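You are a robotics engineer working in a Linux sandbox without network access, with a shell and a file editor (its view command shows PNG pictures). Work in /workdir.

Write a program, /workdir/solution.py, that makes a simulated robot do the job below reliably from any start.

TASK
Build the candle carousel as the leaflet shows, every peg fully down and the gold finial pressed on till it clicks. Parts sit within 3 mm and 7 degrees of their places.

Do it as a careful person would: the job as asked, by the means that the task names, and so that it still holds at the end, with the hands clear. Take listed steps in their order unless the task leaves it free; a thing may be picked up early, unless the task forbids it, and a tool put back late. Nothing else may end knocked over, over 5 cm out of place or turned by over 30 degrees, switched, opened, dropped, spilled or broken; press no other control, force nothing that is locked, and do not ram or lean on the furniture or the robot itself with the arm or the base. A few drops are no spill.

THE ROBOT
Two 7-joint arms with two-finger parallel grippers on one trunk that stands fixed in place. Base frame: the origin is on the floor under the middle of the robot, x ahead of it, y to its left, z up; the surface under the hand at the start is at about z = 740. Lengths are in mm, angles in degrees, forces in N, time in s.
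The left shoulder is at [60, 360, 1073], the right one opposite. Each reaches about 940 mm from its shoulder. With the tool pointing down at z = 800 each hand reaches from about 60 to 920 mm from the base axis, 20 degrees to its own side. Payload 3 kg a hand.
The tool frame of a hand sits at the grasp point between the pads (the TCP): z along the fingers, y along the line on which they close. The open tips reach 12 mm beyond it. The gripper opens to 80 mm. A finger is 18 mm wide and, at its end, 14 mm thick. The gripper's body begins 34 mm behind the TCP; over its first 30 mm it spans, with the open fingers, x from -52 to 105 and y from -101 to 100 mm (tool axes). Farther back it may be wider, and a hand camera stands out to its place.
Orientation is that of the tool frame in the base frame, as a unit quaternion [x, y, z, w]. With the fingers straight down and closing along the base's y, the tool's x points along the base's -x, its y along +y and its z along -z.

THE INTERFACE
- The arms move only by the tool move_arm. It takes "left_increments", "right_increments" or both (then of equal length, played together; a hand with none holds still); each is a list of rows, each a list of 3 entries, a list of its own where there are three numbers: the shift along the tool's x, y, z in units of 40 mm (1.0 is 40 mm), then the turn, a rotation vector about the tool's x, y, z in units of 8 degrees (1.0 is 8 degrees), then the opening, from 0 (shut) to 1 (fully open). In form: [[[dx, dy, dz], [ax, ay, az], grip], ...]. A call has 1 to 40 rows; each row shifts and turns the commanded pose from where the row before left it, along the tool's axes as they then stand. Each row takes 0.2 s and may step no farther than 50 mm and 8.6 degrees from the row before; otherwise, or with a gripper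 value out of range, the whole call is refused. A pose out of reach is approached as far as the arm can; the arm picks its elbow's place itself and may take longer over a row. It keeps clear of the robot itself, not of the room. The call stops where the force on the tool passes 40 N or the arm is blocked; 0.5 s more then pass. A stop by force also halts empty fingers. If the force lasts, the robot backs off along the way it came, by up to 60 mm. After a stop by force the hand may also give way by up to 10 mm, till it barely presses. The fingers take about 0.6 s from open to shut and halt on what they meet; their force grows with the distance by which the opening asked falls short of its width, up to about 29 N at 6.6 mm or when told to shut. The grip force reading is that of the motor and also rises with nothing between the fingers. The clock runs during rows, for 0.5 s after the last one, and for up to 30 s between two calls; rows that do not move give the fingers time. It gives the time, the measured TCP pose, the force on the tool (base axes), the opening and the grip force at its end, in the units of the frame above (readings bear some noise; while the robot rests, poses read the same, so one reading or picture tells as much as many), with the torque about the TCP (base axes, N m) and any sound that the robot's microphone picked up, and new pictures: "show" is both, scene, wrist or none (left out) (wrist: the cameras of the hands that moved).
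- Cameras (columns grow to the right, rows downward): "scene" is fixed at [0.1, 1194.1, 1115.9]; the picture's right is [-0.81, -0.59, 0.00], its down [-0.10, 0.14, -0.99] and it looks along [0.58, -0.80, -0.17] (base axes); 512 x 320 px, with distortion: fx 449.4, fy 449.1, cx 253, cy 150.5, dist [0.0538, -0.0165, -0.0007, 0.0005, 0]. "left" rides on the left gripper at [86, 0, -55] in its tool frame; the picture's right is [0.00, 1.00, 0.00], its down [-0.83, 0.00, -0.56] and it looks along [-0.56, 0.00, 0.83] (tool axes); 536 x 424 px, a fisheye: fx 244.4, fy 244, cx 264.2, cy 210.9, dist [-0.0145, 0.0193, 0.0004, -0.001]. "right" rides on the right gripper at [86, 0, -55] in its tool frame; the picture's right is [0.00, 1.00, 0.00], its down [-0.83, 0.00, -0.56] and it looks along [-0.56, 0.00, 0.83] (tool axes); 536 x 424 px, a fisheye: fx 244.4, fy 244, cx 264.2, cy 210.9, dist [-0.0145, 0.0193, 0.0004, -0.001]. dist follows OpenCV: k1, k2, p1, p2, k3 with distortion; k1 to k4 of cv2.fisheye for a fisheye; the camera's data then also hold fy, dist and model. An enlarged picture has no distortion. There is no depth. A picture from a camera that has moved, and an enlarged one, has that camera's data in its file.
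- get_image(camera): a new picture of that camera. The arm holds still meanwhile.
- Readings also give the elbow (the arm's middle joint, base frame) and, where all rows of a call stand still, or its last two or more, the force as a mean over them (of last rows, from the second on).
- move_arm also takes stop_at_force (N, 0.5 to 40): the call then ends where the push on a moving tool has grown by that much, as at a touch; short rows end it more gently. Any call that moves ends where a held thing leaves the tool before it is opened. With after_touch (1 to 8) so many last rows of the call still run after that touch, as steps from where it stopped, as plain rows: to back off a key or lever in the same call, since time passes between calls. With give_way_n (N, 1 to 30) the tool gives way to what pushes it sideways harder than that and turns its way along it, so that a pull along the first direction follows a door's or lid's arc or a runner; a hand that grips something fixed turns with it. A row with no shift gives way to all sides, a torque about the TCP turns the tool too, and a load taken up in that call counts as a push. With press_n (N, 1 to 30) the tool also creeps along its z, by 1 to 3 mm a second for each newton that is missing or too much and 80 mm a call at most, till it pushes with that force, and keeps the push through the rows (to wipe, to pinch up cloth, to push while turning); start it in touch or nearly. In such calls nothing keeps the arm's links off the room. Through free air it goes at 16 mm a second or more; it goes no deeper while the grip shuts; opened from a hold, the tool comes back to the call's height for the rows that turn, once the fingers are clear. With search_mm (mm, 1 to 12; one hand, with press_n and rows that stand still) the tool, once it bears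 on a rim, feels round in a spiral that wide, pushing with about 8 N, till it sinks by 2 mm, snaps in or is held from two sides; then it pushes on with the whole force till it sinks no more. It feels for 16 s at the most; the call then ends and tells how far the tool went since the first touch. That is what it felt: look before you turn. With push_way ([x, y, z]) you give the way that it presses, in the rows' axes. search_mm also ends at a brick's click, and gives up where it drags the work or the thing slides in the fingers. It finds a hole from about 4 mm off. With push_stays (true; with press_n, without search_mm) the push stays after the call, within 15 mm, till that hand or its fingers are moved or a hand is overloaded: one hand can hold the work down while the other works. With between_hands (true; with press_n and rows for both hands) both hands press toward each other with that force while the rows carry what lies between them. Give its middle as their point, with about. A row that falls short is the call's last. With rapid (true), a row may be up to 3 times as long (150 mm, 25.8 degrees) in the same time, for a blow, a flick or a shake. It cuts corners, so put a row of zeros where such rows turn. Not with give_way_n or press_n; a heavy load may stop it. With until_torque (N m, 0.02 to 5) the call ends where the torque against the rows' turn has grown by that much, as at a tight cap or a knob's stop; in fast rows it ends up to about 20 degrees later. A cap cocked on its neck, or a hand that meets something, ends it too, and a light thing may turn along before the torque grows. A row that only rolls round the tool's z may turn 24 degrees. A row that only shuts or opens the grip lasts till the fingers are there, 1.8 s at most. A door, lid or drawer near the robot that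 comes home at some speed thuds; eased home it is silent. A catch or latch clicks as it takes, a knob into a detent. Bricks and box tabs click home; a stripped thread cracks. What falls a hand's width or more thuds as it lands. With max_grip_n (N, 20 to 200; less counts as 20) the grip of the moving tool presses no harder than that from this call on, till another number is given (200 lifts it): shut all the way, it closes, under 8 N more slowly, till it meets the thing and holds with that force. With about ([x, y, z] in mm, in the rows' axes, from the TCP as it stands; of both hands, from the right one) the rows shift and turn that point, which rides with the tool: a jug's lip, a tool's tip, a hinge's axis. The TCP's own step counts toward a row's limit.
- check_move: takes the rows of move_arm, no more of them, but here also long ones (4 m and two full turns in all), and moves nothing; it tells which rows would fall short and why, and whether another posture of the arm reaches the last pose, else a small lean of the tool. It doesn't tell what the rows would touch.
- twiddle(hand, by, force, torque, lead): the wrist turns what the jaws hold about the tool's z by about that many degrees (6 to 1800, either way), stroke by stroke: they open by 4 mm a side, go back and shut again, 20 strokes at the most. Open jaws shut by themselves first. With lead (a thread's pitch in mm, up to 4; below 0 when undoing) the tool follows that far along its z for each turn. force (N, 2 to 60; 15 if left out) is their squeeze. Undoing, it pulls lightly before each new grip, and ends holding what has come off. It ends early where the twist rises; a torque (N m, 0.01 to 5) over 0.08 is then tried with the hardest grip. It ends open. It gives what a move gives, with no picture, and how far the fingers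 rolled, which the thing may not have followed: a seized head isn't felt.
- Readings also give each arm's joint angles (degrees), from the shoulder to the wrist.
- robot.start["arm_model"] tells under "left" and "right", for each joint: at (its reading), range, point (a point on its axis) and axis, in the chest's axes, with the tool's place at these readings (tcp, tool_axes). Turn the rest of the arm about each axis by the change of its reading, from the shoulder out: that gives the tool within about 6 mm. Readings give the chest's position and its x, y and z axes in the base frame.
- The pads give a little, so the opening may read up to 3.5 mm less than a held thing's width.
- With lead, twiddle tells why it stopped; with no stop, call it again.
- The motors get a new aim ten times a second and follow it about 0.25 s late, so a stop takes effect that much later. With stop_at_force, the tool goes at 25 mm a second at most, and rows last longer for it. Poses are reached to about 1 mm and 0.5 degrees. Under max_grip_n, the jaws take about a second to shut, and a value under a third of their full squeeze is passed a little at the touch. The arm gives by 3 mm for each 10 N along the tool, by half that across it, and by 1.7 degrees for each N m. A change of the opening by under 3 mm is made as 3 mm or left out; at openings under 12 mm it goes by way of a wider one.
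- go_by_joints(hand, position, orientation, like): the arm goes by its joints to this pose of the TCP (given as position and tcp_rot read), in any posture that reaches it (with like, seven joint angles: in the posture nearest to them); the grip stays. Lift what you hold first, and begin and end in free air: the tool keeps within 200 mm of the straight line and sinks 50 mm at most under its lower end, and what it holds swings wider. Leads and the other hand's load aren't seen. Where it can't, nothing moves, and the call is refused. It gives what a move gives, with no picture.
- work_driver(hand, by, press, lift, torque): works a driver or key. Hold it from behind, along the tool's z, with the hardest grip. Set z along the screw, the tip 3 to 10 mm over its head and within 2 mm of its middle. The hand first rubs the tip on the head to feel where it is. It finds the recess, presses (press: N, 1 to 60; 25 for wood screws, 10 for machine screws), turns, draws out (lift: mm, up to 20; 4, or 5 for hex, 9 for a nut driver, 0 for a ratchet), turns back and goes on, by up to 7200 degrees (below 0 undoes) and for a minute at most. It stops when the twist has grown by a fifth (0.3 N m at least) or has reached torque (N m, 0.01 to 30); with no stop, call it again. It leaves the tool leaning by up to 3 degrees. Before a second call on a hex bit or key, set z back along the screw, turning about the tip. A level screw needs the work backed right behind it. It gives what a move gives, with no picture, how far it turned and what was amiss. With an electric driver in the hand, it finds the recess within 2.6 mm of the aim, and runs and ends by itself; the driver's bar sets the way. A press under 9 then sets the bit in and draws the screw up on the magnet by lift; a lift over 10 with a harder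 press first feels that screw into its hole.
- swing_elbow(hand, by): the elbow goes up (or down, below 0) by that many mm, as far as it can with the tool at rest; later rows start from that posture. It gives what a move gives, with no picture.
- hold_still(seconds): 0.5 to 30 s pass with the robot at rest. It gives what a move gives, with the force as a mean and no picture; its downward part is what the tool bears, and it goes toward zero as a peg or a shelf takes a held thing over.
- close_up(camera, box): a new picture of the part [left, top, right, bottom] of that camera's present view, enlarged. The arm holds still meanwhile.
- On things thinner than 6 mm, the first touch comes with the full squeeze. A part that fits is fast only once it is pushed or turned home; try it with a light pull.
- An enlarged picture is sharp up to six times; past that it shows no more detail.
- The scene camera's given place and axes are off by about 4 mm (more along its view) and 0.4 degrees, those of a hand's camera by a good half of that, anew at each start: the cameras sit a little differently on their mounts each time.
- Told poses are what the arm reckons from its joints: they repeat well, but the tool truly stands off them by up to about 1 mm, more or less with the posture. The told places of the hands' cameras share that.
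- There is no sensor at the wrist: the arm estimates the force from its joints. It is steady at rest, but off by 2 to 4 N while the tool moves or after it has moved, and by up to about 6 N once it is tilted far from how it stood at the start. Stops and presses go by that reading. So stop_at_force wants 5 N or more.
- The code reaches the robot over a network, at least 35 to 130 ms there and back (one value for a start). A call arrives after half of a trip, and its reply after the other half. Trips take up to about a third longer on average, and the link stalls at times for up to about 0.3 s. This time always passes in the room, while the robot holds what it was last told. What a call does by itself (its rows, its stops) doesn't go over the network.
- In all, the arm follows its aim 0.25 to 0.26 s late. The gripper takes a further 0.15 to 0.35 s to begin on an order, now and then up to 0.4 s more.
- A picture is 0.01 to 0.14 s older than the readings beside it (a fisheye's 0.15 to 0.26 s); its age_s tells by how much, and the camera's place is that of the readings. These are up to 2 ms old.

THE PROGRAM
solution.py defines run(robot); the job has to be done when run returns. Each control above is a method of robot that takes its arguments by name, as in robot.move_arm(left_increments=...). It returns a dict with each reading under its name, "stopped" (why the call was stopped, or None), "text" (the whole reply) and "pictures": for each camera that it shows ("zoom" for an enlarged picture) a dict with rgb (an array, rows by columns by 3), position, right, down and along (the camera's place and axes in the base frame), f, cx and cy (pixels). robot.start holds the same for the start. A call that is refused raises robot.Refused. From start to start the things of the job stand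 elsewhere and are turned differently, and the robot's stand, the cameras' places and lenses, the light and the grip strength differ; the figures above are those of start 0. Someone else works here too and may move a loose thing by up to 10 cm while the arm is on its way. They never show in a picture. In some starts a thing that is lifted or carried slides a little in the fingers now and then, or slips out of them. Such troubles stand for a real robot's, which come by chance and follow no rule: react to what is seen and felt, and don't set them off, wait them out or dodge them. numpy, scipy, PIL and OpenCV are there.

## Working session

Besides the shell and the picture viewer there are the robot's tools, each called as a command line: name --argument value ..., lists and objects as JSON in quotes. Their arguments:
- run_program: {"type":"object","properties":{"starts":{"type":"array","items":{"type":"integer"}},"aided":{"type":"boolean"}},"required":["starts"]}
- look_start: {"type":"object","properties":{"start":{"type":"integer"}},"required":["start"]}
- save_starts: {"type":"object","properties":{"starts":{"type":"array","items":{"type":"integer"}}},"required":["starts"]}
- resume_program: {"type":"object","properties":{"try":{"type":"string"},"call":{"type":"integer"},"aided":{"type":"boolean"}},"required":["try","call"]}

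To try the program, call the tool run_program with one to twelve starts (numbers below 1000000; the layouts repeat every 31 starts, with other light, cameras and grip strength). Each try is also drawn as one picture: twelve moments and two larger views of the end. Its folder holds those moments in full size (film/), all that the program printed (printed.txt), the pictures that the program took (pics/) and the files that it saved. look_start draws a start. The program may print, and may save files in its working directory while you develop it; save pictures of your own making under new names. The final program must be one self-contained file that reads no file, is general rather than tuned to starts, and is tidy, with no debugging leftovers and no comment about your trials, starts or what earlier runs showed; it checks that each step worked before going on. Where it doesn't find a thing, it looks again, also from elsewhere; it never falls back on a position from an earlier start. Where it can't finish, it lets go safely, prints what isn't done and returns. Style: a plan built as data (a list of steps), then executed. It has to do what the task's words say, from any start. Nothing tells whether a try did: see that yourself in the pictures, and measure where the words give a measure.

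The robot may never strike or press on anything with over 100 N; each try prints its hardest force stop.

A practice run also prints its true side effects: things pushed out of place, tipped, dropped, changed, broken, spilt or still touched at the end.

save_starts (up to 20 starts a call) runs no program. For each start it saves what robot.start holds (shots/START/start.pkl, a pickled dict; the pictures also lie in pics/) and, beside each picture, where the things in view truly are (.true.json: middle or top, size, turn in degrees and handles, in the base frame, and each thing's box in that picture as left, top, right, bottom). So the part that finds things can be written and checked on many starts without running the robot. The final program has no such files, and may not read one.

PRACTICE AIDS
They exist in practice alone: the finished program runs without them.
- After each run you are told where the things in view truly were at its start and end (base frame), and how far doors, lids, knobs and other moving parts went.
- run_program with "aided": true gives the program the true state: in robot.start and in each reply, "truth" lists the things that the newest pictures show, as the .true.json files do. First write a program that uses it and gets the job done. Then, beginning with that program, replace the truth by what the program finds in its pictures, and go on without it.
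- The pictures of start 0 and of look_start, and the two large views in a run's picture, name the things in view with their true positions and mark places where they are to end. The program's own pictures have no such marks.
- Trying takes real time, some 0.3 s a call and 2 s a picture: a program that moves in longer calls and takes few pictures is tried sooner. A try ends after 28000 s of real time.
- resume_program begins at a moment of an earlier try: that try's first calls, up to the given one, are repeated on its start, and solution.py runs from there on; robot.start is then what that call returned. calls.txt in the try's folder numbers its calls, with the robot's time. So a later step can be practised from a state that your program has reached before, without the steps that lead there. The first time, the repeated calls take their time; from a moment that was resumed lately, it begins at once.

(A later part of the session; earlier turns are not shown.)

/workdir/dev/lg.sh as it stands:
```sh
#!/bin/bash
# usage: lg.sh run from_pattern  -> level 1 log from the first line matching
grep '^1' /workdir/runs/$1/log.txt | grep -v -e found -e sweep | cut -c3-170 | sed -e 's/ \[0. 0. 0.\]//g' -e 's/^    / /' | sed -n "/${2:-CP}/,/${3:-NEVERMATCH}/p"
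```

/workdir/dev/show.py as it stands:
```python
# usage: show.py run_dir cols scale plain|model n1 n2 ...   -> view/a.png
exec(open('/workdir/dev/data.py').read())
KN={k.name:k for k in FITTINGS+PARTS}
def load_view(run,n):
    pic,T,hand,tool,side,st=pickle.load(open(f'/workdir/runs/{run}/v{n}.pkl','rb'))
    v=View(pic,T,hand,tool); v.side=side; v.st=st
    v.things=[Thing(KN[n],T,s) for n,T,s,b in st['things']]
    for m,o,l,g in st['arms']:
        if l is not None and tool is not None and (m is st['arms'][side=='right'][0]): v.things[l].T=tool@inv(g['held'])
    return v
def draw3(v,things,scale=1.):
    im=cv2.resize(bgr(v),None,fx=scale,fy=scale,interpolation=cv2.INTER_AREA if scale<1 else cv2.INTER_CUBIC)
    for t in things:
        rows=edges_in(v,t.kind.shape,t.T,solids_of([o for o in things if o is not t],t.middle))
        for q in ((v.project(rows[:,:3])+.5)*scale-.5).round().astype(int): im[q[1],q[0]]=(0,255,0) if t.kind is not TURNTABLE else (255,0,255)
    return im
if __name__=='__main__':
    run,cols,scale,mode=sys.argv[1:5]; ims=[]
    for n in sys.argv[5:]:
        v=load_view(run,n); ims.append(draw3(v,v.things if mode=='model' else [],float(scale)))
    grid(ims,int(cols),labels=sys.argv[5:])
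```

```bash
cd /workdir; dev/lg.sh 023_start3 | grep -B8 -A12 TROUBLE; dev/lg.sh 023_start3 | tail -62
```

```text
 correct left tray 0.47 [745.6 450.3 739.8] [0.1 0.  0.3]
 correct plinth 0.61 [764.6 139.1 740.7] [0.2 0.  5.4]
CP 46 draw_near   real 97
CP 46 shove ['plinth', 'plinth']  real 97
 base plinth 0.02 [ 0.3 -0.1  0.2] [ 0.   0.  -0.6]
CP 51 scan   real 106
 correct plinth 0.02 [764.1 134.8 740.6] [ 0.3 -0.2  1.6]
 correct plinth 0.59 [696.  127.8 739.6] [-0.1 -0.2  5.2]
 TROUBLE the plinth is not where it was 0.00
CP 65 draw_near   real 125
CP 65 shove ['plinth', 'plinth']  real 125
 base plinth 0.61 [-1.7 -0.7 -0.2] [-0.   0.3  0. ]
 base plinth 0.55 [-0.9  0.2  0.1] [-0.1  0.1  0.4]
CP 78 fetch ['turntable']  real 155
 review turntable 0.79 [821.5 548.  747.2] [-0.4  0.  97.3]
CP 83 take  left turntable at [821. 548. 775.] tilt 15 twist 0 w6 firm True [  0.13  -0.5  123.93] real 165
 grip w5.4 turntable 0.73 [ 0.1 -0.2 -0.1] [-0.1 -0.1  0. ]
CP 90 set_in ['turntable'] [638.  87. 748.] tilt 15 blind 4.1 real 177
 grip w5.4 turntable 0.67 [-0. -0. -0.] [-0. -0.  0.]
 base plinth 0.53 [-0.5  0.1  0.3] [-0.1  0.2  0.1]
 down 0 0  turntable 10.85 [ 1.6 -0.4 -0. ]
 base hub 0.64 [-0.1 -0.5 -0.1] [ 0.4 -0.3 -0.2]
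 down 0 0  vane 0.10 [-0.1 -0.2 -0. ]
 grip w8.3 vane 0.14 [  0.8  -0.1 -14.7] [-0.2 -9.9 -0.1]
 seated vane 0.52 [ 0.1 -0.3  5.4] [6.3 3.5 0.7]
CP 482 press ['vane', 'vane']  real 1245
 pressed  vane -3.48
 seated vane 0.41 [ 0.6 -0.2  3.5] [7.1 1.8 0.4]
CP 488 fetch ['vane']  real 1265
 review vane 0.77 [770.8 -50.7 767.9] [  5.8   3.9 -89.9]
CP 495 take  right vane at [ 771. -104.  767.] tilt 14 twist 0 w9 firm True [26.28  0.   11.98] real 1285
 grip w9.0 vane 0.59 [-0.   0.1  0. ] [ 0.5  0.2 -0. ]
CP 502 set_in ['vane'] [637. 107. 892.] tilt 8 blind 0.1 real 1297
 grip w8.6 vane 0.67 [ 0.2 -0.  -0. ] [ 0.1 -0.3 -0.1]
 base hub 0.53 [0.9 0.1 0.2] [1.  0.3 0.2]
 down 0 0  vane 0.23 [ 0.6  0.5 -0. ]
 grip w9.0 vane 0.57 [-0.2 -0.1  0.7] [0.3 1.5 0.2]
 seated vane 0.63 [0.5 2.3 1.1] [-4.8 -2.4  0.4]
CP 513 fetch ['vane']  real 1348
 review vane 0.79 [820.8 -50.8 765.8] [  5.    3.3 -89.9]
CP 518 take  right vane at [ 821. -104.  765.] tilt 20 twist 0 w9 firm True [18.52  0.   12.93] real 1362
 grip w8.3 vane 0.49 [ 0.2 -0.  -0.5] [ 0.2 -1.3  0.2]
CP 525 set_in ['vane'] [622.  96. 892.] tilt 16 blind 0.3 real 1374
 grip w8.3 vane 0.54 [ 0.  -0.1  0. ] [-0.3 -0.  -0.1]
 base hub 0.39 [ 0.2 -0.6  0.4] [-1.5  0.3  0. ]
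 down 0 0  vane -1.42 [ 0.2  0.4 -0. ]
 grip w8.3 vane 0.55 [ 0.1  0.5 -0.1] [ 1.5 -0.2 -0.4]
 seated vane 0.63 [-1.2  1.3  0.7] [-1.7 -5.4 -0.1]
CP 537 fetch ['vane']  real 1425
CP 537 shove ['right tray', 'right tray']  real 1426
 base right tray 0.48 [-0.6 -1.   0.1] [-0.  -0.2 -0. ]
 base right tray 0.51 [-0.5  0.6 -0.1] [ 0.1 -0.1  0.3]
CP 550 fetch ['vane']  real 1458
 review vane 0.79 [824.5 -93.4 767.4] [  5.2   4.3 -89.4]
CP 555 take  right vane at [ 825. -146.  766.] tilt 14 twist 0 w9 firm True [26.28  0.   11.98] real 1469
 grip w9.0 vane 0.59 [ 0.2  0.  -0.6] [ 1.3 -1.2  0.3]
CP 562 set_in ['vane'] [657.  79. 893.] tilt 9 blind 0.2 real 1482
 grip w9.0 vane 0.66 [ 0.1  0.1 -0.1] [ 0.4 -0.3 -0.2]
 base hub 0.49 [0.5 0.3 0.4] [-1.3 -1.5  0.2]
 down 0 0  vane -1.17 [-0.4  0.8 -0. ]
 grip w9.0 vane 0.61 [-0.1  0.2  0.1] [ 0.6  0.3 -0.1]
 seated vane 0.64 [ 0.6 -0.2  1.9] [ 1.1  2.6 -0. ]
CP 573 inspect   real 1528
 base plinth 0.28 [0.5 0.6 0.5] [ 0.1 -0.  -0.2]
 base hub 0.25 [-0.2 -0.4 -0.8] [-0.5  0.1  0.1]
 inspect 0.98 finial 0.31 [-0.3  0.1  0.5] [-0.7 -0.2  0. ]
 inspect 0.47 candle 0.26 [-11.4 -10.1   3.3] [-14.3  16.7   1.5]
 inspect 0.49 candle 0.12 [-0.3  0.  -0. ] [ 0.2 -1.  -0. ]
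 inspect 0.69 candle 0.58 [ 0.2  0.1 -0.2] [-0.6  0.1  0. ]
 inspect 0.92 vane 0.62 [-0.8 -0.4  0.3] [-0.7  1.3  0.1]
 inspect 0.92 vane 0.67 [-0.2 -0.7  0.5] [-1.6  1.5  0. ]
 inspect 0.92 vane 0.61 [-0.7  0.3  0.6] [ 0.3  2.2 -0.1]
 inspect 0.92 vane 0.49 [2.4 0.6 0.2] [1.8 4.  0.8]
 inspect 0.88 vane 0.66 [ 0.4 -0.2  0.5] [-2.1  1.4  0.1]
 inspect 0.85 vane 0.63 [ 0.8  0.5 -0.2] [-0.3  1.6 -0. ]
CP 578 true_up   real 1544
 base plinth 0.30 [-0.1  0.3  0.4] [ 0.1 -0.  -0. ]
 base hub 0.25 [-0.1 -0.4 -0.3] [-0.4  0.1  0.2]
 heading hub -0.35
CP 582 put_away   real 1561
CP 582 shove ['right tray', 'right tray']  real 1561
 base right tray 0.51 [ 0.4 -0.1 -0.3] [ 0.2 -0.2 -0.1]
 base right tray 0.46 [-0.7 -1.1  0.2] [-0.  -0.2  0. ]
```

```bash
cd /workdir; dev/lg.sh 023_start0 | grep -e down -e TROUBLE | grep -v 'down 0 0  [a-z]* -\?[01]\.'; dev/lg.sh 023_start0 "fetch..'vane" | tail -n +20
```

```text
 down 0 0  finial 2.89 [ 0.4  0.3 -0. ]
 down 0 0  vane 14.17 [ 0.3  0.2 -0. ]
 down 0 0  vane 15.77 [ 0.4  0.5 -0. ]
 down 1.3 0  vane 15.47 [-0.4 -0.5 -0. ]
 down -1.3 0  vane 13.35 [ 0.9  0.3 -0. ]
 down 2.6 0  vane 15.24 [ 0.2  0.4 -0. ]
 down -2.6 0  vane 13.55 [-0.4 -0.6 -0. ]
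 down 0 1  vane 15.26 [ 0.1 -0.3 -0. ]
 down 0 -1  vane 15.80 [ 0.2  0.1 -0. ]
 TROUBLE the vane did not go in 0.00
 down 0 0  vane 14.38 [-0.1  0.3 -0. ]
 down 0 0  vane -2.06 [ 0.7 -0.1 -0. ]
 TROUBLE a part slipped out of the right hand 0.00
 TROUBLE the hub is not where it was 0.00
 TROUBLE the hub is not where it was 0.00
 TROUBLE the hub is not where it was 0.00
 seated vane 0.61 [1.5 1.2 2. ] [-5.8  3.  -0.1]
CP 429 fetch ['vane']  real 1179
 review vane 0.80 [ 652.1 -124.2  765.4] [  4.2   3.9 -82.1]
CP 436 take  right vane at [ 659. -177.  765.] tilt 20 twist 0 w9 firm True [18.52  0.   12.93] real 1199
 grip w8.2 vane 0.61 [-1.5  0.1  4. ] [ 0.4 17.7 -0.4]
CP 443 set_in ['vane'] [644.  30. 892.] tilt 3 blind 0.0 real 1212
 grip w8.2 vane 0.63 [ 0.1 -0.1  0.1] [-0.4 -0.1  0.3]
 base hub 0.65 [-1.  -0.4 -0.3] [-2.   1.1 -0.2]
 down 0 0  vane 14.17 [ 0.3  0.2 -0. ]
 grip w8.2 vane 0.31 [-0.1 -0.2  0.1] [-0.4  0.2  0.2]
 base hub 0.62 [ 1.   1.5 -0. ] [ 0.8 -2.4  0.6]
 touch ray [-0.6  -0.31 -0.74] vane 3.73 [-0.6 -0.5 -3.7]
 down 0 0  vane 15.77 [ 0.4  0.5 -0. ]
 grip w8.2 vane 0.32 [ 0. -0.  0.] [-0.1  0.   0. ]
 base hub 0.63 [ 0.2 -0.2 -0. ] [ 0.6 -2.3 -0.6]
 touch ray [-0.6  -0.3  -0.74] vane 3.87 [-0.5 -0.4 -3.9]
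 down 1.3 0  vane 15.47 [-0.4 -0.5 -0. ]
 grip w8.2 vane 0.34 [-0.  0.  0.] [-0.  0. -0.]
 base hub 0.61 [-0.2 -0.1  0.2] [ 0.9 -2.6 -1. ]
 touch ray [-0.6  -0.3  -0.74] vane 3.38 [ 3.5  2.4 -0.5]
 down -1.3 0  vane 13.35 [ 0.9  0.3 -0. ]
 grip w8.2 vane 0.33 [-0. -0.  0.] [-0.1  0.1  0. ]
 base hub 0.61 [ 0.3  0.3 -0.1] [-0.2 -1.9 -0.4]
 touch ray [-0.63 -0.29 -0.72] vane 4.02 [-3.8 -1.2 -4. ]
 down 2.6 0  vane 15.24 [ 0.2  0.4 -0. ]
 grip w8.2 vane 0.34 [ 0.1  0.  -0. ]
 base hub 0.63 [ 0.1 -0.1  0.2] [ 0.3 -2.6 -0.6]
 touch ray [-0.6  -0.28 -0.75] vane 3.38 [ 4.2  1.7 -0.5]
 down -2.6 0  vane 13.55 [-0.4 -0.6 -0. ]
 grip w8.2 vane 0.33 [ 0.  -0.1  0. ] [-0.1  0.   0. ]
 base hub 0.60 [-0.4 -0.9 -0. ] [-2.  -1.7 -0.7]
 touch ray [-0.63 -0.28 -0.72] vane 4.12 [-4.7 -1.4 -4.1]
 down 0 1  vane 15.26 [ 0.1 -0.3 -0. ]
 grip w8.2 vane 0.33 [-0.  -0.1  0.1] [-0.3  0.1 -0. ]
 base hub 0.63 [-0.1  0.6 -0.2] [ 0.6 -2.3 -0.8]
 touch ray [-0.62 -0.27 -0.73] vane 3.98 [-0.8  0.8 -4. ]
 down 0 -1  vane 15.80 [ 0.2  0.1 -0. ]
 grip w8.2 vane 0.33 [ 0. -0.  0.] [-0.1  0.1  0. ]
 base hub 0.61 [0.4 0.3 0.1] [ 0.4 -2.4 -1. ]
 touch ray [-0.62 -0.27 -0.74] vane 3.73 [ 0.5 -0.5 -3.7]
 TROUBLE the vane did not go in 0.00
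CP 482 set_in ['vane'] [644.  33. 892.] tilt 3 blind 0.0 real 1392
 grip w8.2 vane 0.60 [ 0.1  0.4 -0.2] [ 1.1 -0.4 -0.2]
 base hub 0.64 [-0.7 -0.9  0.1] [-2.  -0.9 -0.6]
 down 0 0  vane 14.38 [-0.1  0.3 -0. ]
 grip w8.2 vane 0.30 [-0.1 -0.2  0.1] [-0.8  0.3  0.1]
 base hub 0.63 [0.5 0.8 0. ] [ 0.4 -2.8 -1. ]
 touch ray [-0.63 -0.24 -0.74] vane 3.34 [ 2.3  0.3 -0.5]
 down 0 0  vane 0.28 [ 0.6 -0.1 -0. ]
 grip w8.2 vane 0.41 [-0.  -0.3  0. ] [-1.2  0.2  0. ]
 seated vane 0.57 [-1.6 -0.4  3.9] [ 1.9 -5.1  0.3]
CP 497 fetch ['vane']  real 1453
 review vane 0.80 [ 800.6 -104.1  763. ] [  2.7   2.5 -82.2]
CP 503 take  right vane at [ 808. -157.  764.] tilt 18 twist 0 w9 firm True [23.52  0.   12.93] real 1472
 grip w8.2 vane 0.63 [0.2 0.1 0.1] [ 0.2 -0.5 -0.2]
CP 510 set_in ['vane'] [676.  28. 892.] tilt 15 blind 0.4 real 1484
 grip w8.2 vane 0.67 [-0.  -0.   0.1] [-0.   0.1  0. ]
 base hub 0.54 [-0.1 -0.7 -0.3] [-0.5 -1.7  0.7]
 down 0 0  vane -2.06 [ 0.7 -0.1 -0. ]
 grip w8.2 vane 0.60 [0.  0.1 0. ] [ 0.5 -0.  -0.1]
 seated vane 0.61 [ 0.7 -0.5  2. ] [1.4 3.  0. ]
CP 521 fetch ['vane']  real 1528
 review vane 0.81 [ 697.9 -331.3  761. ] [-16.3  16.3 -20.5]
 again vane 0.81 [ 697.9 -331.3  761. ] [-16.3  16.3 -20.5]
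CP 526 take  right vane at [ 747. -350.  753.] tilt 11 twist 8 w9 firm True [22.48  0.   12.93] real 1544
 grip w9.0 vane 0.61 [ 0.6 -0.3  0.4] [-3.9 -0.5 -0.2]
CP 533 set_in ['vane'] [664.  58. 892.] tilt 15 blind 0.0 real 1562
  #535 t908.8 r n24 [ 694.  -206.7  973.1] F[-2.  -1.3 -0.5] w0.0 q[21 25 -7 98  1 59  2]  stopped in row 10 (right hand): the held thing left the tool heard=thud
 TROUBLE a part slipped out of the right hand 0.00
CP 536 look_for   real 1569
CP 536 scan   real 1569
 correct right tray 0.55 [ 741.2 -223.   740.7] [-0.3  0.4  7.9]
CP 550 fetch ['vane']  real 1618
 review vane 0.82 [ 667.  -244.1  759.6] [-34.    7.4   2.8]
 again vane 0.82 [ 667.  -244.1  759.6] [-34.    7.4   2.8]
CP 555 take  right vane at [ 720. -241.  756.] tilt 14 twist 22 w9 firm True [13.  0. 13.] real 1660
 grip w8.2 vane 0.72 [ 0.  -0.1  2.2] [-1.2 -0.5  0. ]
CP 562 set_in ['vane'] [664.  58. 892.] tilt 1 blind 0.0 real 1678
 grip w8.2 vane 0.65 [-0.   0.  -0.2] [-0.1 -0.3 -0.1]
 base hub 0.52 [-0.2  0.2  0.3] [-0.   0.9 -0.7]
 down 0 0  vane -0.42 [-1.2  0.5 -0. ]
 grip w8.2 vane 0.44 [-0.  -0.3  0.2] [-1.3  0.4  0.2]
 seated vane 0.54 [1.  2.1 5.2] [-7.4 -0.7  1.5]
CP 574 press ['vane', 'vane']  real 1732
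 pressed  vane -3.47
 seated vane 0.40 [0.1 2.2 2.6] [-8.2  0.1  0.9]
CP 580 fetch ['vane']  real 1755
CP 580 shove ['right tray', 'right tray']  real 1757
 base right tray 0.58 [ 0.3  0.2 -1.9] [ 0.3 -0.3  0. ]
 base right tray 0.53 [-0.1 -0.3  0.2] [ 0.   0.  -0.2]
CP 593 fetch ['vane']  real 1788
 review vane 0.78 [790.5 -97.7 766. ] [  4.6   4.6 -82.2]
CP 598 take  right vane at [ 798. -150.  765.] tilt 28 twist 0 w9 firm True [23.75  0.   11.85] real 1799
 grip w8.2 vane 0.51 [ 0.1  0.2 -0.1] [ 0.7 -0.4 -0.1]
CP 605 set_in ['vane'] [658.  20. 892.] tilt 22 blind 0.9 real 1811
 grip w8.2 vane 0.61 [-0.2 -0.1  0.1] [-0.4  0.4 -0. ]
 base hub 0.42 [ 0.  -0.3 -0.2] [-1.5  0.3  0.8]
 down 0 0  vane -1.14 [ 0.1 -1.1 -0. ]
 grip w8.2 vane 0.53 [0.1 0.1 0. ] [ 0.3 -0.1 -0.1]
 seated vane 0.65 [-0.2 -1.3  2.3] [ 6.2 -0.9  0.1]
CP 616 inspect   real 1854
 base plinth 0.34 [-0.2 -0.2 -0.1] [ 0.1  0.1 -0.1]
 base hub 0.48 [ 0.1  0.1 -0.5] [ 1.3  0.9 -0.1]
 inspect 0.99 finial 0.46 [0.2 1.  4. ] [-0.5 -0.5 -9. ]
 inspect 0.15 candle 0.26 [-0.  0.  0.] [-0.1  0.1 -0. ]
 inspect 0.69 candle 0.46 [-0.  -0.  -0.3] [ 0.3 -0.1 -0. ]
 inspect 0.64 candle 0.63 [-8.3 -2.4  0.7] [-2.9  9.  -1.2]
 inspect 0.89 vane 0.53 [ 0.5 -0.4 -0.2] [-1.1  2.6  0.6]
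 inspect 0.92 vane 0.51 [1.1 0.9 0.8] [-2.2  2.3  0. ]
 inspect 0.88 vane 0.45 [ 0.2 -1.   0.7] [1.  0.7 0.5]
 inspect 0.92 vane 0.57 [-0.7  0.  -0.1] [-1.2 -0.3  0.4]
 inspect 0.92 vane 0.43 [ 1.3 -1.2  5.5] [-0.9  7.4  1.4]
 inspect 0.92 vane 0.49 [-0.8 -0.8  0.5] [-0.6 -1.2  0.7]
CP 623 true_up   real 1876
 base plinth 0.34 [-0.2 -0.2 -0. ] [ 0.1  0.1 -0. ]
 base hub 0.47 [0.1 0.3 0. ] [ 1.8  1.  -0.2]
 heading hub 6.21
CP 627 shove ['hub', 'finial']  real 1892
 base hub 0.18 [-0.5  0.2  0.5] [ 1.9 -0.5  0. ]
CP 632 scan   real 1912
 correct plinth 0.38 [660.3  39.  739.5] [ 0.1  0.2 -2.6]
 TROUBLE the hub is not where it was 0.00
CP 646 true_up   real 1938
 base plinth 0.33 [ 0.3 -0.2  0. ] [-0.   0.  -0.1]
 base hub 0.25 [0.2 0.3 0.4] [1.6 0.7 0. ]
 heading hub 6.15
CP 653 shove ['hub', 'finial']  real 1958
 base hub 0.10 [-0.8 -0.6  0. ] [ 1.9 -0.1 -0.2]
CP 660 scan   real 1981
 correct plinth 0.42 [660.4  39.1 739.7] [-0.  -0.1 -2.7]
 TROUBLE the hub is not where it was 0.00
CP 674 true_up   real 2005
 base plinth 0.35 [ 0.2 -0.3 -0. ] [ 0.   0.1 -0.1]
 base hub 0.45 [ 0.   0.3 -0.4] [ 2.   1.1 -0.3]
 heading hub 6.45
CP 679 shove ['hub', 'finial']  real 2020
 base hub 0.16 [-0.4 -0.4  0.3] [ 1.9 -0.1  0. ]
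CP 684 scan   real 2039
 correct plinth 0.38 [660.6  38.9 739.5] [ 0.2  0.1 -1.2]
 TROUBLE the hub is not where it was 0.00
CP 698 put_away   real 2062
Traceback (most recent call last):
```

View /workdir/runs/023_start3/film.png

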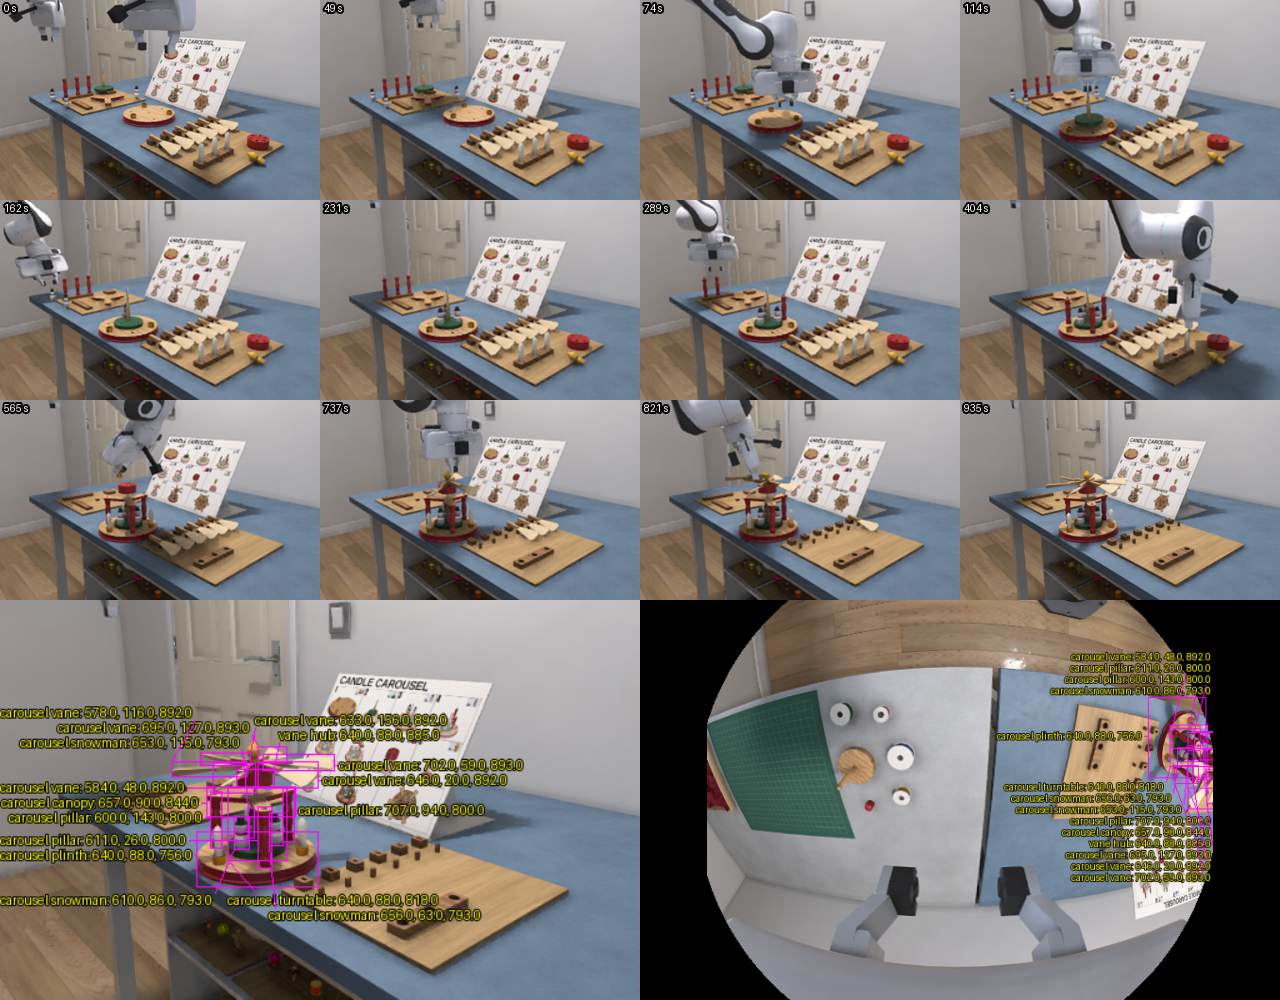

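```bash
cd /workdir; dev/lg.sh 023_start28 | grep -B8 -A10 TROUBLE; dev/lg.sh 023_start28 | grep -e down | grep -v 'down 0 0  [a-z]* -\?[01]\.'; dev/lg.sh 023_start28 "inspect"; dev/lg.sh 023_start3 | grep -e down -e touch | grep -v 'down 0 0  [a-z]* -\?[01]\.'; ls runs/023_start0/v6[23]*; python3 dev/show.py 023_start0 3 0.8 model 620 623 630 632
```

```text
CP 157 shove ['turntable', 'turntable']  real 373
 base turntable 0.27 [-1.1  0.6  0. ] [-0.2  0.2 -0.1]
 base turntable 0.25 [-0.4  0.3 -0.1] [-0.2  0.2  0.1]
CP 170 fetch ['pillar']  real 404
 review pillar 0.86 [795.2 433.1 747.6] [ 0.2  0.2 -3.4]
CP 175 take  left pillar at [795. 433. 800.] tilt 0 twist 0 w17 firm True [-0.  0. 87.] real 417
 grip w16.1 pillar 0.70 [-0.7  0.2  0. ] [0.1 0.4 0.1]
CP 182 set_in ['pillar'] [670. -61. 746.] tilt 0 blind 0.0 real 431
 TROUBLE a part slipped out of the left hand 0.00
CP 185 look_for   real 435
CP 185 scan   real 435
 correct left tray 0.47 [796.3 342.  742.1] [ 0.5  0.8 -2.8]
CP 199 fetch ['pillar']  real 456
 review pillar 0.85 [795.4 433.1 747.6] [ 0.2  0.2 -3.4]
CP 204 take  left pillar at [796. 433. 800.] tilt 0 twist 0 w17 firm True [-0.  0. 87.] real 471
 grip w15.9 pillar 0.67 [-0.5 -0.2  0.1] [-0.2  0.3 -0.2]
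CP 212 set_in ['pillar'] [670. -61. 746.] tilt 0 blind 0.0 real 487
 grip w15.9 pillar 0.67 [-0.  -0.1  0. ] [-0.1 -0.   0. ]
 base plinth 0.50 [0.5 0.3 0.3] [ 0.2  0.  -0. ]
--
CP 625 true_up   real 1725
 base plinth 0.34 [ 0.2 -0.1 -0.1] [-0.  -0.1 -0. ]
 base hub 0.39 [-0.3  0.2  0. ] [ 0.8 -1.   0.3]
 heading hub -2.43
CP 629 shove ['hub', 'finial']  real 1742
 base hub 0.17 [-0.5  1.1 -0.3] [ 1.3 -1.6  0. ]
CP 636 scan   real 1766
 correct plinth 0.39 [689.    3.  739.3] [ 0.   0.2 14.3]
 TROUBLE the hub is not where it was 0.00
CP 650 true_up   real 1791
 base plinth 0.37 [ 0.   0.4 -0.6] [-0.1 -0.2 -0.1]
 base hub 0.42 [ 0.1  0.4 -0.6] [ 0.2 -0.7  0.1]
 heading hub -2.56
CP 655 shove ['hub', 'finial']  real 1805
 base hub 0.24 [-0.2  0.9  0.2] [ 1.4 -1.4 -0.1]
 base hub 0.29 [-0.3  0.1  0.1] [ 1.4 -1.4  0. ]
CP 668 put_away   real 1844
CP 668 shove ['right tray', 'right tray']  real 1844
 base right tray 0.51 [-0.  -0.8 -0.1] [ 0.1 -0.1 -0.1]
CP 403 lay_down  [ 780. -469.  749.] z [0.   0.99 0.1 ] real 1001
 down 0 0  finial 8.88 [ 0.8  0.1 -0. ]
 down 0 0  finial 9.12 [ 0.1 -0.3 -0. ]
 down 1.3 0  finial 9.15 [-0.1  0.3 -0. ]
 down -1.3 0  finial 8.70 [ 0.4 -0.2 -0. ]
 down 2.6 0  finial 8.93 [-0.3  0.2 -0. ]
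 down -2.6 0  finial 1.03 [-0.4 -0.2 -0. ]
 down 0 0  vane -2.42 [-0.1 -0.6 -0. ]
CP 620 inspect   real 1704
 base plinth 0.37 [ 1.1 -0.2 -0.1] [-0.  -0.1 -0.2]
 base hub 0.41 [-0.3  0.1 -0.3] [ 0.8 -1.   0.3]
 inspect 0.99 finial 0.44 [-0.2  0.8  0.4] [-0.4 -0.9 -0. ]
 inspect 0.11 candle 0.10 [-0.2  0.1 -0. ] [ 0.2 -0.3 -0. ]
 inspect 0.14 candle 0.17 [-0.3  0.4 -0. ] [-0.1  0.1  0. ]
 inspect 0.69 candle 0.52 [ 0.  -0.3 -0. ] [-0.2 -0.2 -0. ]
 inspect 0.92 vane 0.55 [ 1.1 -0.1 -0.5] [1.5 3.1 0.6]
 inspect 0.89 vane 0.56 [-0.2 -0.2  0.4] [-1.8 -0.2  0.4]
 inspect 0.85 vane 0.59 [ 0.1 -0.4  0.4] [0.9 0.4 0.5]
 inspect 0.92 vane 0.52 [-0.4  0.3  0. ] [-2.9  1.   0.3]
 inspect 0.92 vane 0.52 [-0.2  0.6 -0.8] [0.3 1.9 0.2]
 inspect 0.92 vane 0.54 [-0.1  0.3 -0.4] [0.6 3.4 0.4]
CP 625 true_up   real 1725
 base plinth 0.34 [ 0.2 -0.1 -0.1] [-0.  -0.1 -0. ]
 base hub 0.39 [-0.3  0.2  0. ] [ 0.8 -1.   0.3]
 heading hub -2.43
CP 629 shove ['hub', 'finial']  real 1742
 base hub 0.17 [-0.5  1.1 -0.3] [ 1.3 -1.6  0. ]
CP 636 scan   real 1766
 correct plinth 0.39 [689.    3.  739.3] [ 0.   0.2 14.3]
 TROUBLE the hub is not where it was 0.00
CP 650 true_up   real 1791
 base plinth 0.37 [ 0.   0.4 -0.6] [-0.1 -0.2 -0.1]
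 base hub 0.42 [ 0.1  0.4 -0.6] [ 0.2 -0.7  0.1]
 heading hub -2.56
CP 655 shove ['hub', 'finial']  real 1805
 base hub 0.24 [-0.2  0.9  0.2] [ 1.4 -1.4 -0.1]
 base hub 0.29 [-0.3  0.1  0.1] [ 1.4 -1.4  0. ]
CP 668 put_away   real 1844
CP 668 shove ['right tray', 'right tray']  real 1844
 base right tray 0.51 [-0.  -0.8 -0.1] [ 0.1 -0.1 -0.1]
 base right tray 0.56 [-0.6 -0.1 -2. ] [-0.2 -0.3  0. ]
 down 0 0  turntable 10.85 [ 1.6 -0.4 -0. ]
 touch ray [-0.36 -0.4  -0.85] turntable -0.74 [-1.8  0.1  0.1]
 down 0 0  finial 8.87 [ 0.8 -0.9 -0. ]
 touch ray [-0.41  0.89 -0.21] finial -0.60 [-1.2  2.2  0.4]
 down 0 0  finial 9.22 [-0.   0.6 -0. ]
 touch ray [-0.42  0.88 -0.22] finial 0.39 [ 0.5 -2.4 -0.2]
 down 1.3 0  finial 9.25 [ 0.3 -0.2 -0. ]
 touch ray [-0.41  0.88 -0.22] finial 0.40 [ 0.7 -0.9 -0.3]
 down -1.3 0  finial 1.55 [-0.6 -0.6 -0. ]
runs/023_start0/v62.pkl
runs/023_start0/v621.pkl
runs/023_start0/v623.pkl
runs/023_start0/v625.pkl
runs/023_start0/v627.pkl
runs/023_start0/v630.pkl
runs/023_start0/v632.pkl
runs/023_start0/v639s.pklTraceback (most recent call last):
  File "/workdir/dev/show.py", line 20, in <module>
    v=load_view(run,n); ims.append(draw3(v,v.things if mode=='model' else [],float(scale)))
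  File "/workdir/dev/show.py", line 5, in load_view
    pic,T,hand,tool,side,st=pickle.load(open(f'/workdir/runs/{run}/v{n}.pkl','rb'))
                                        ~~~~^^^^^^^^^^^^^^^^^^^^^^^^^^^^^^^^^^^^^^
FileNotFoundError: [Errno 2] No such file or directory: '/workdir/runs/023_start0/v620.pkl'
```

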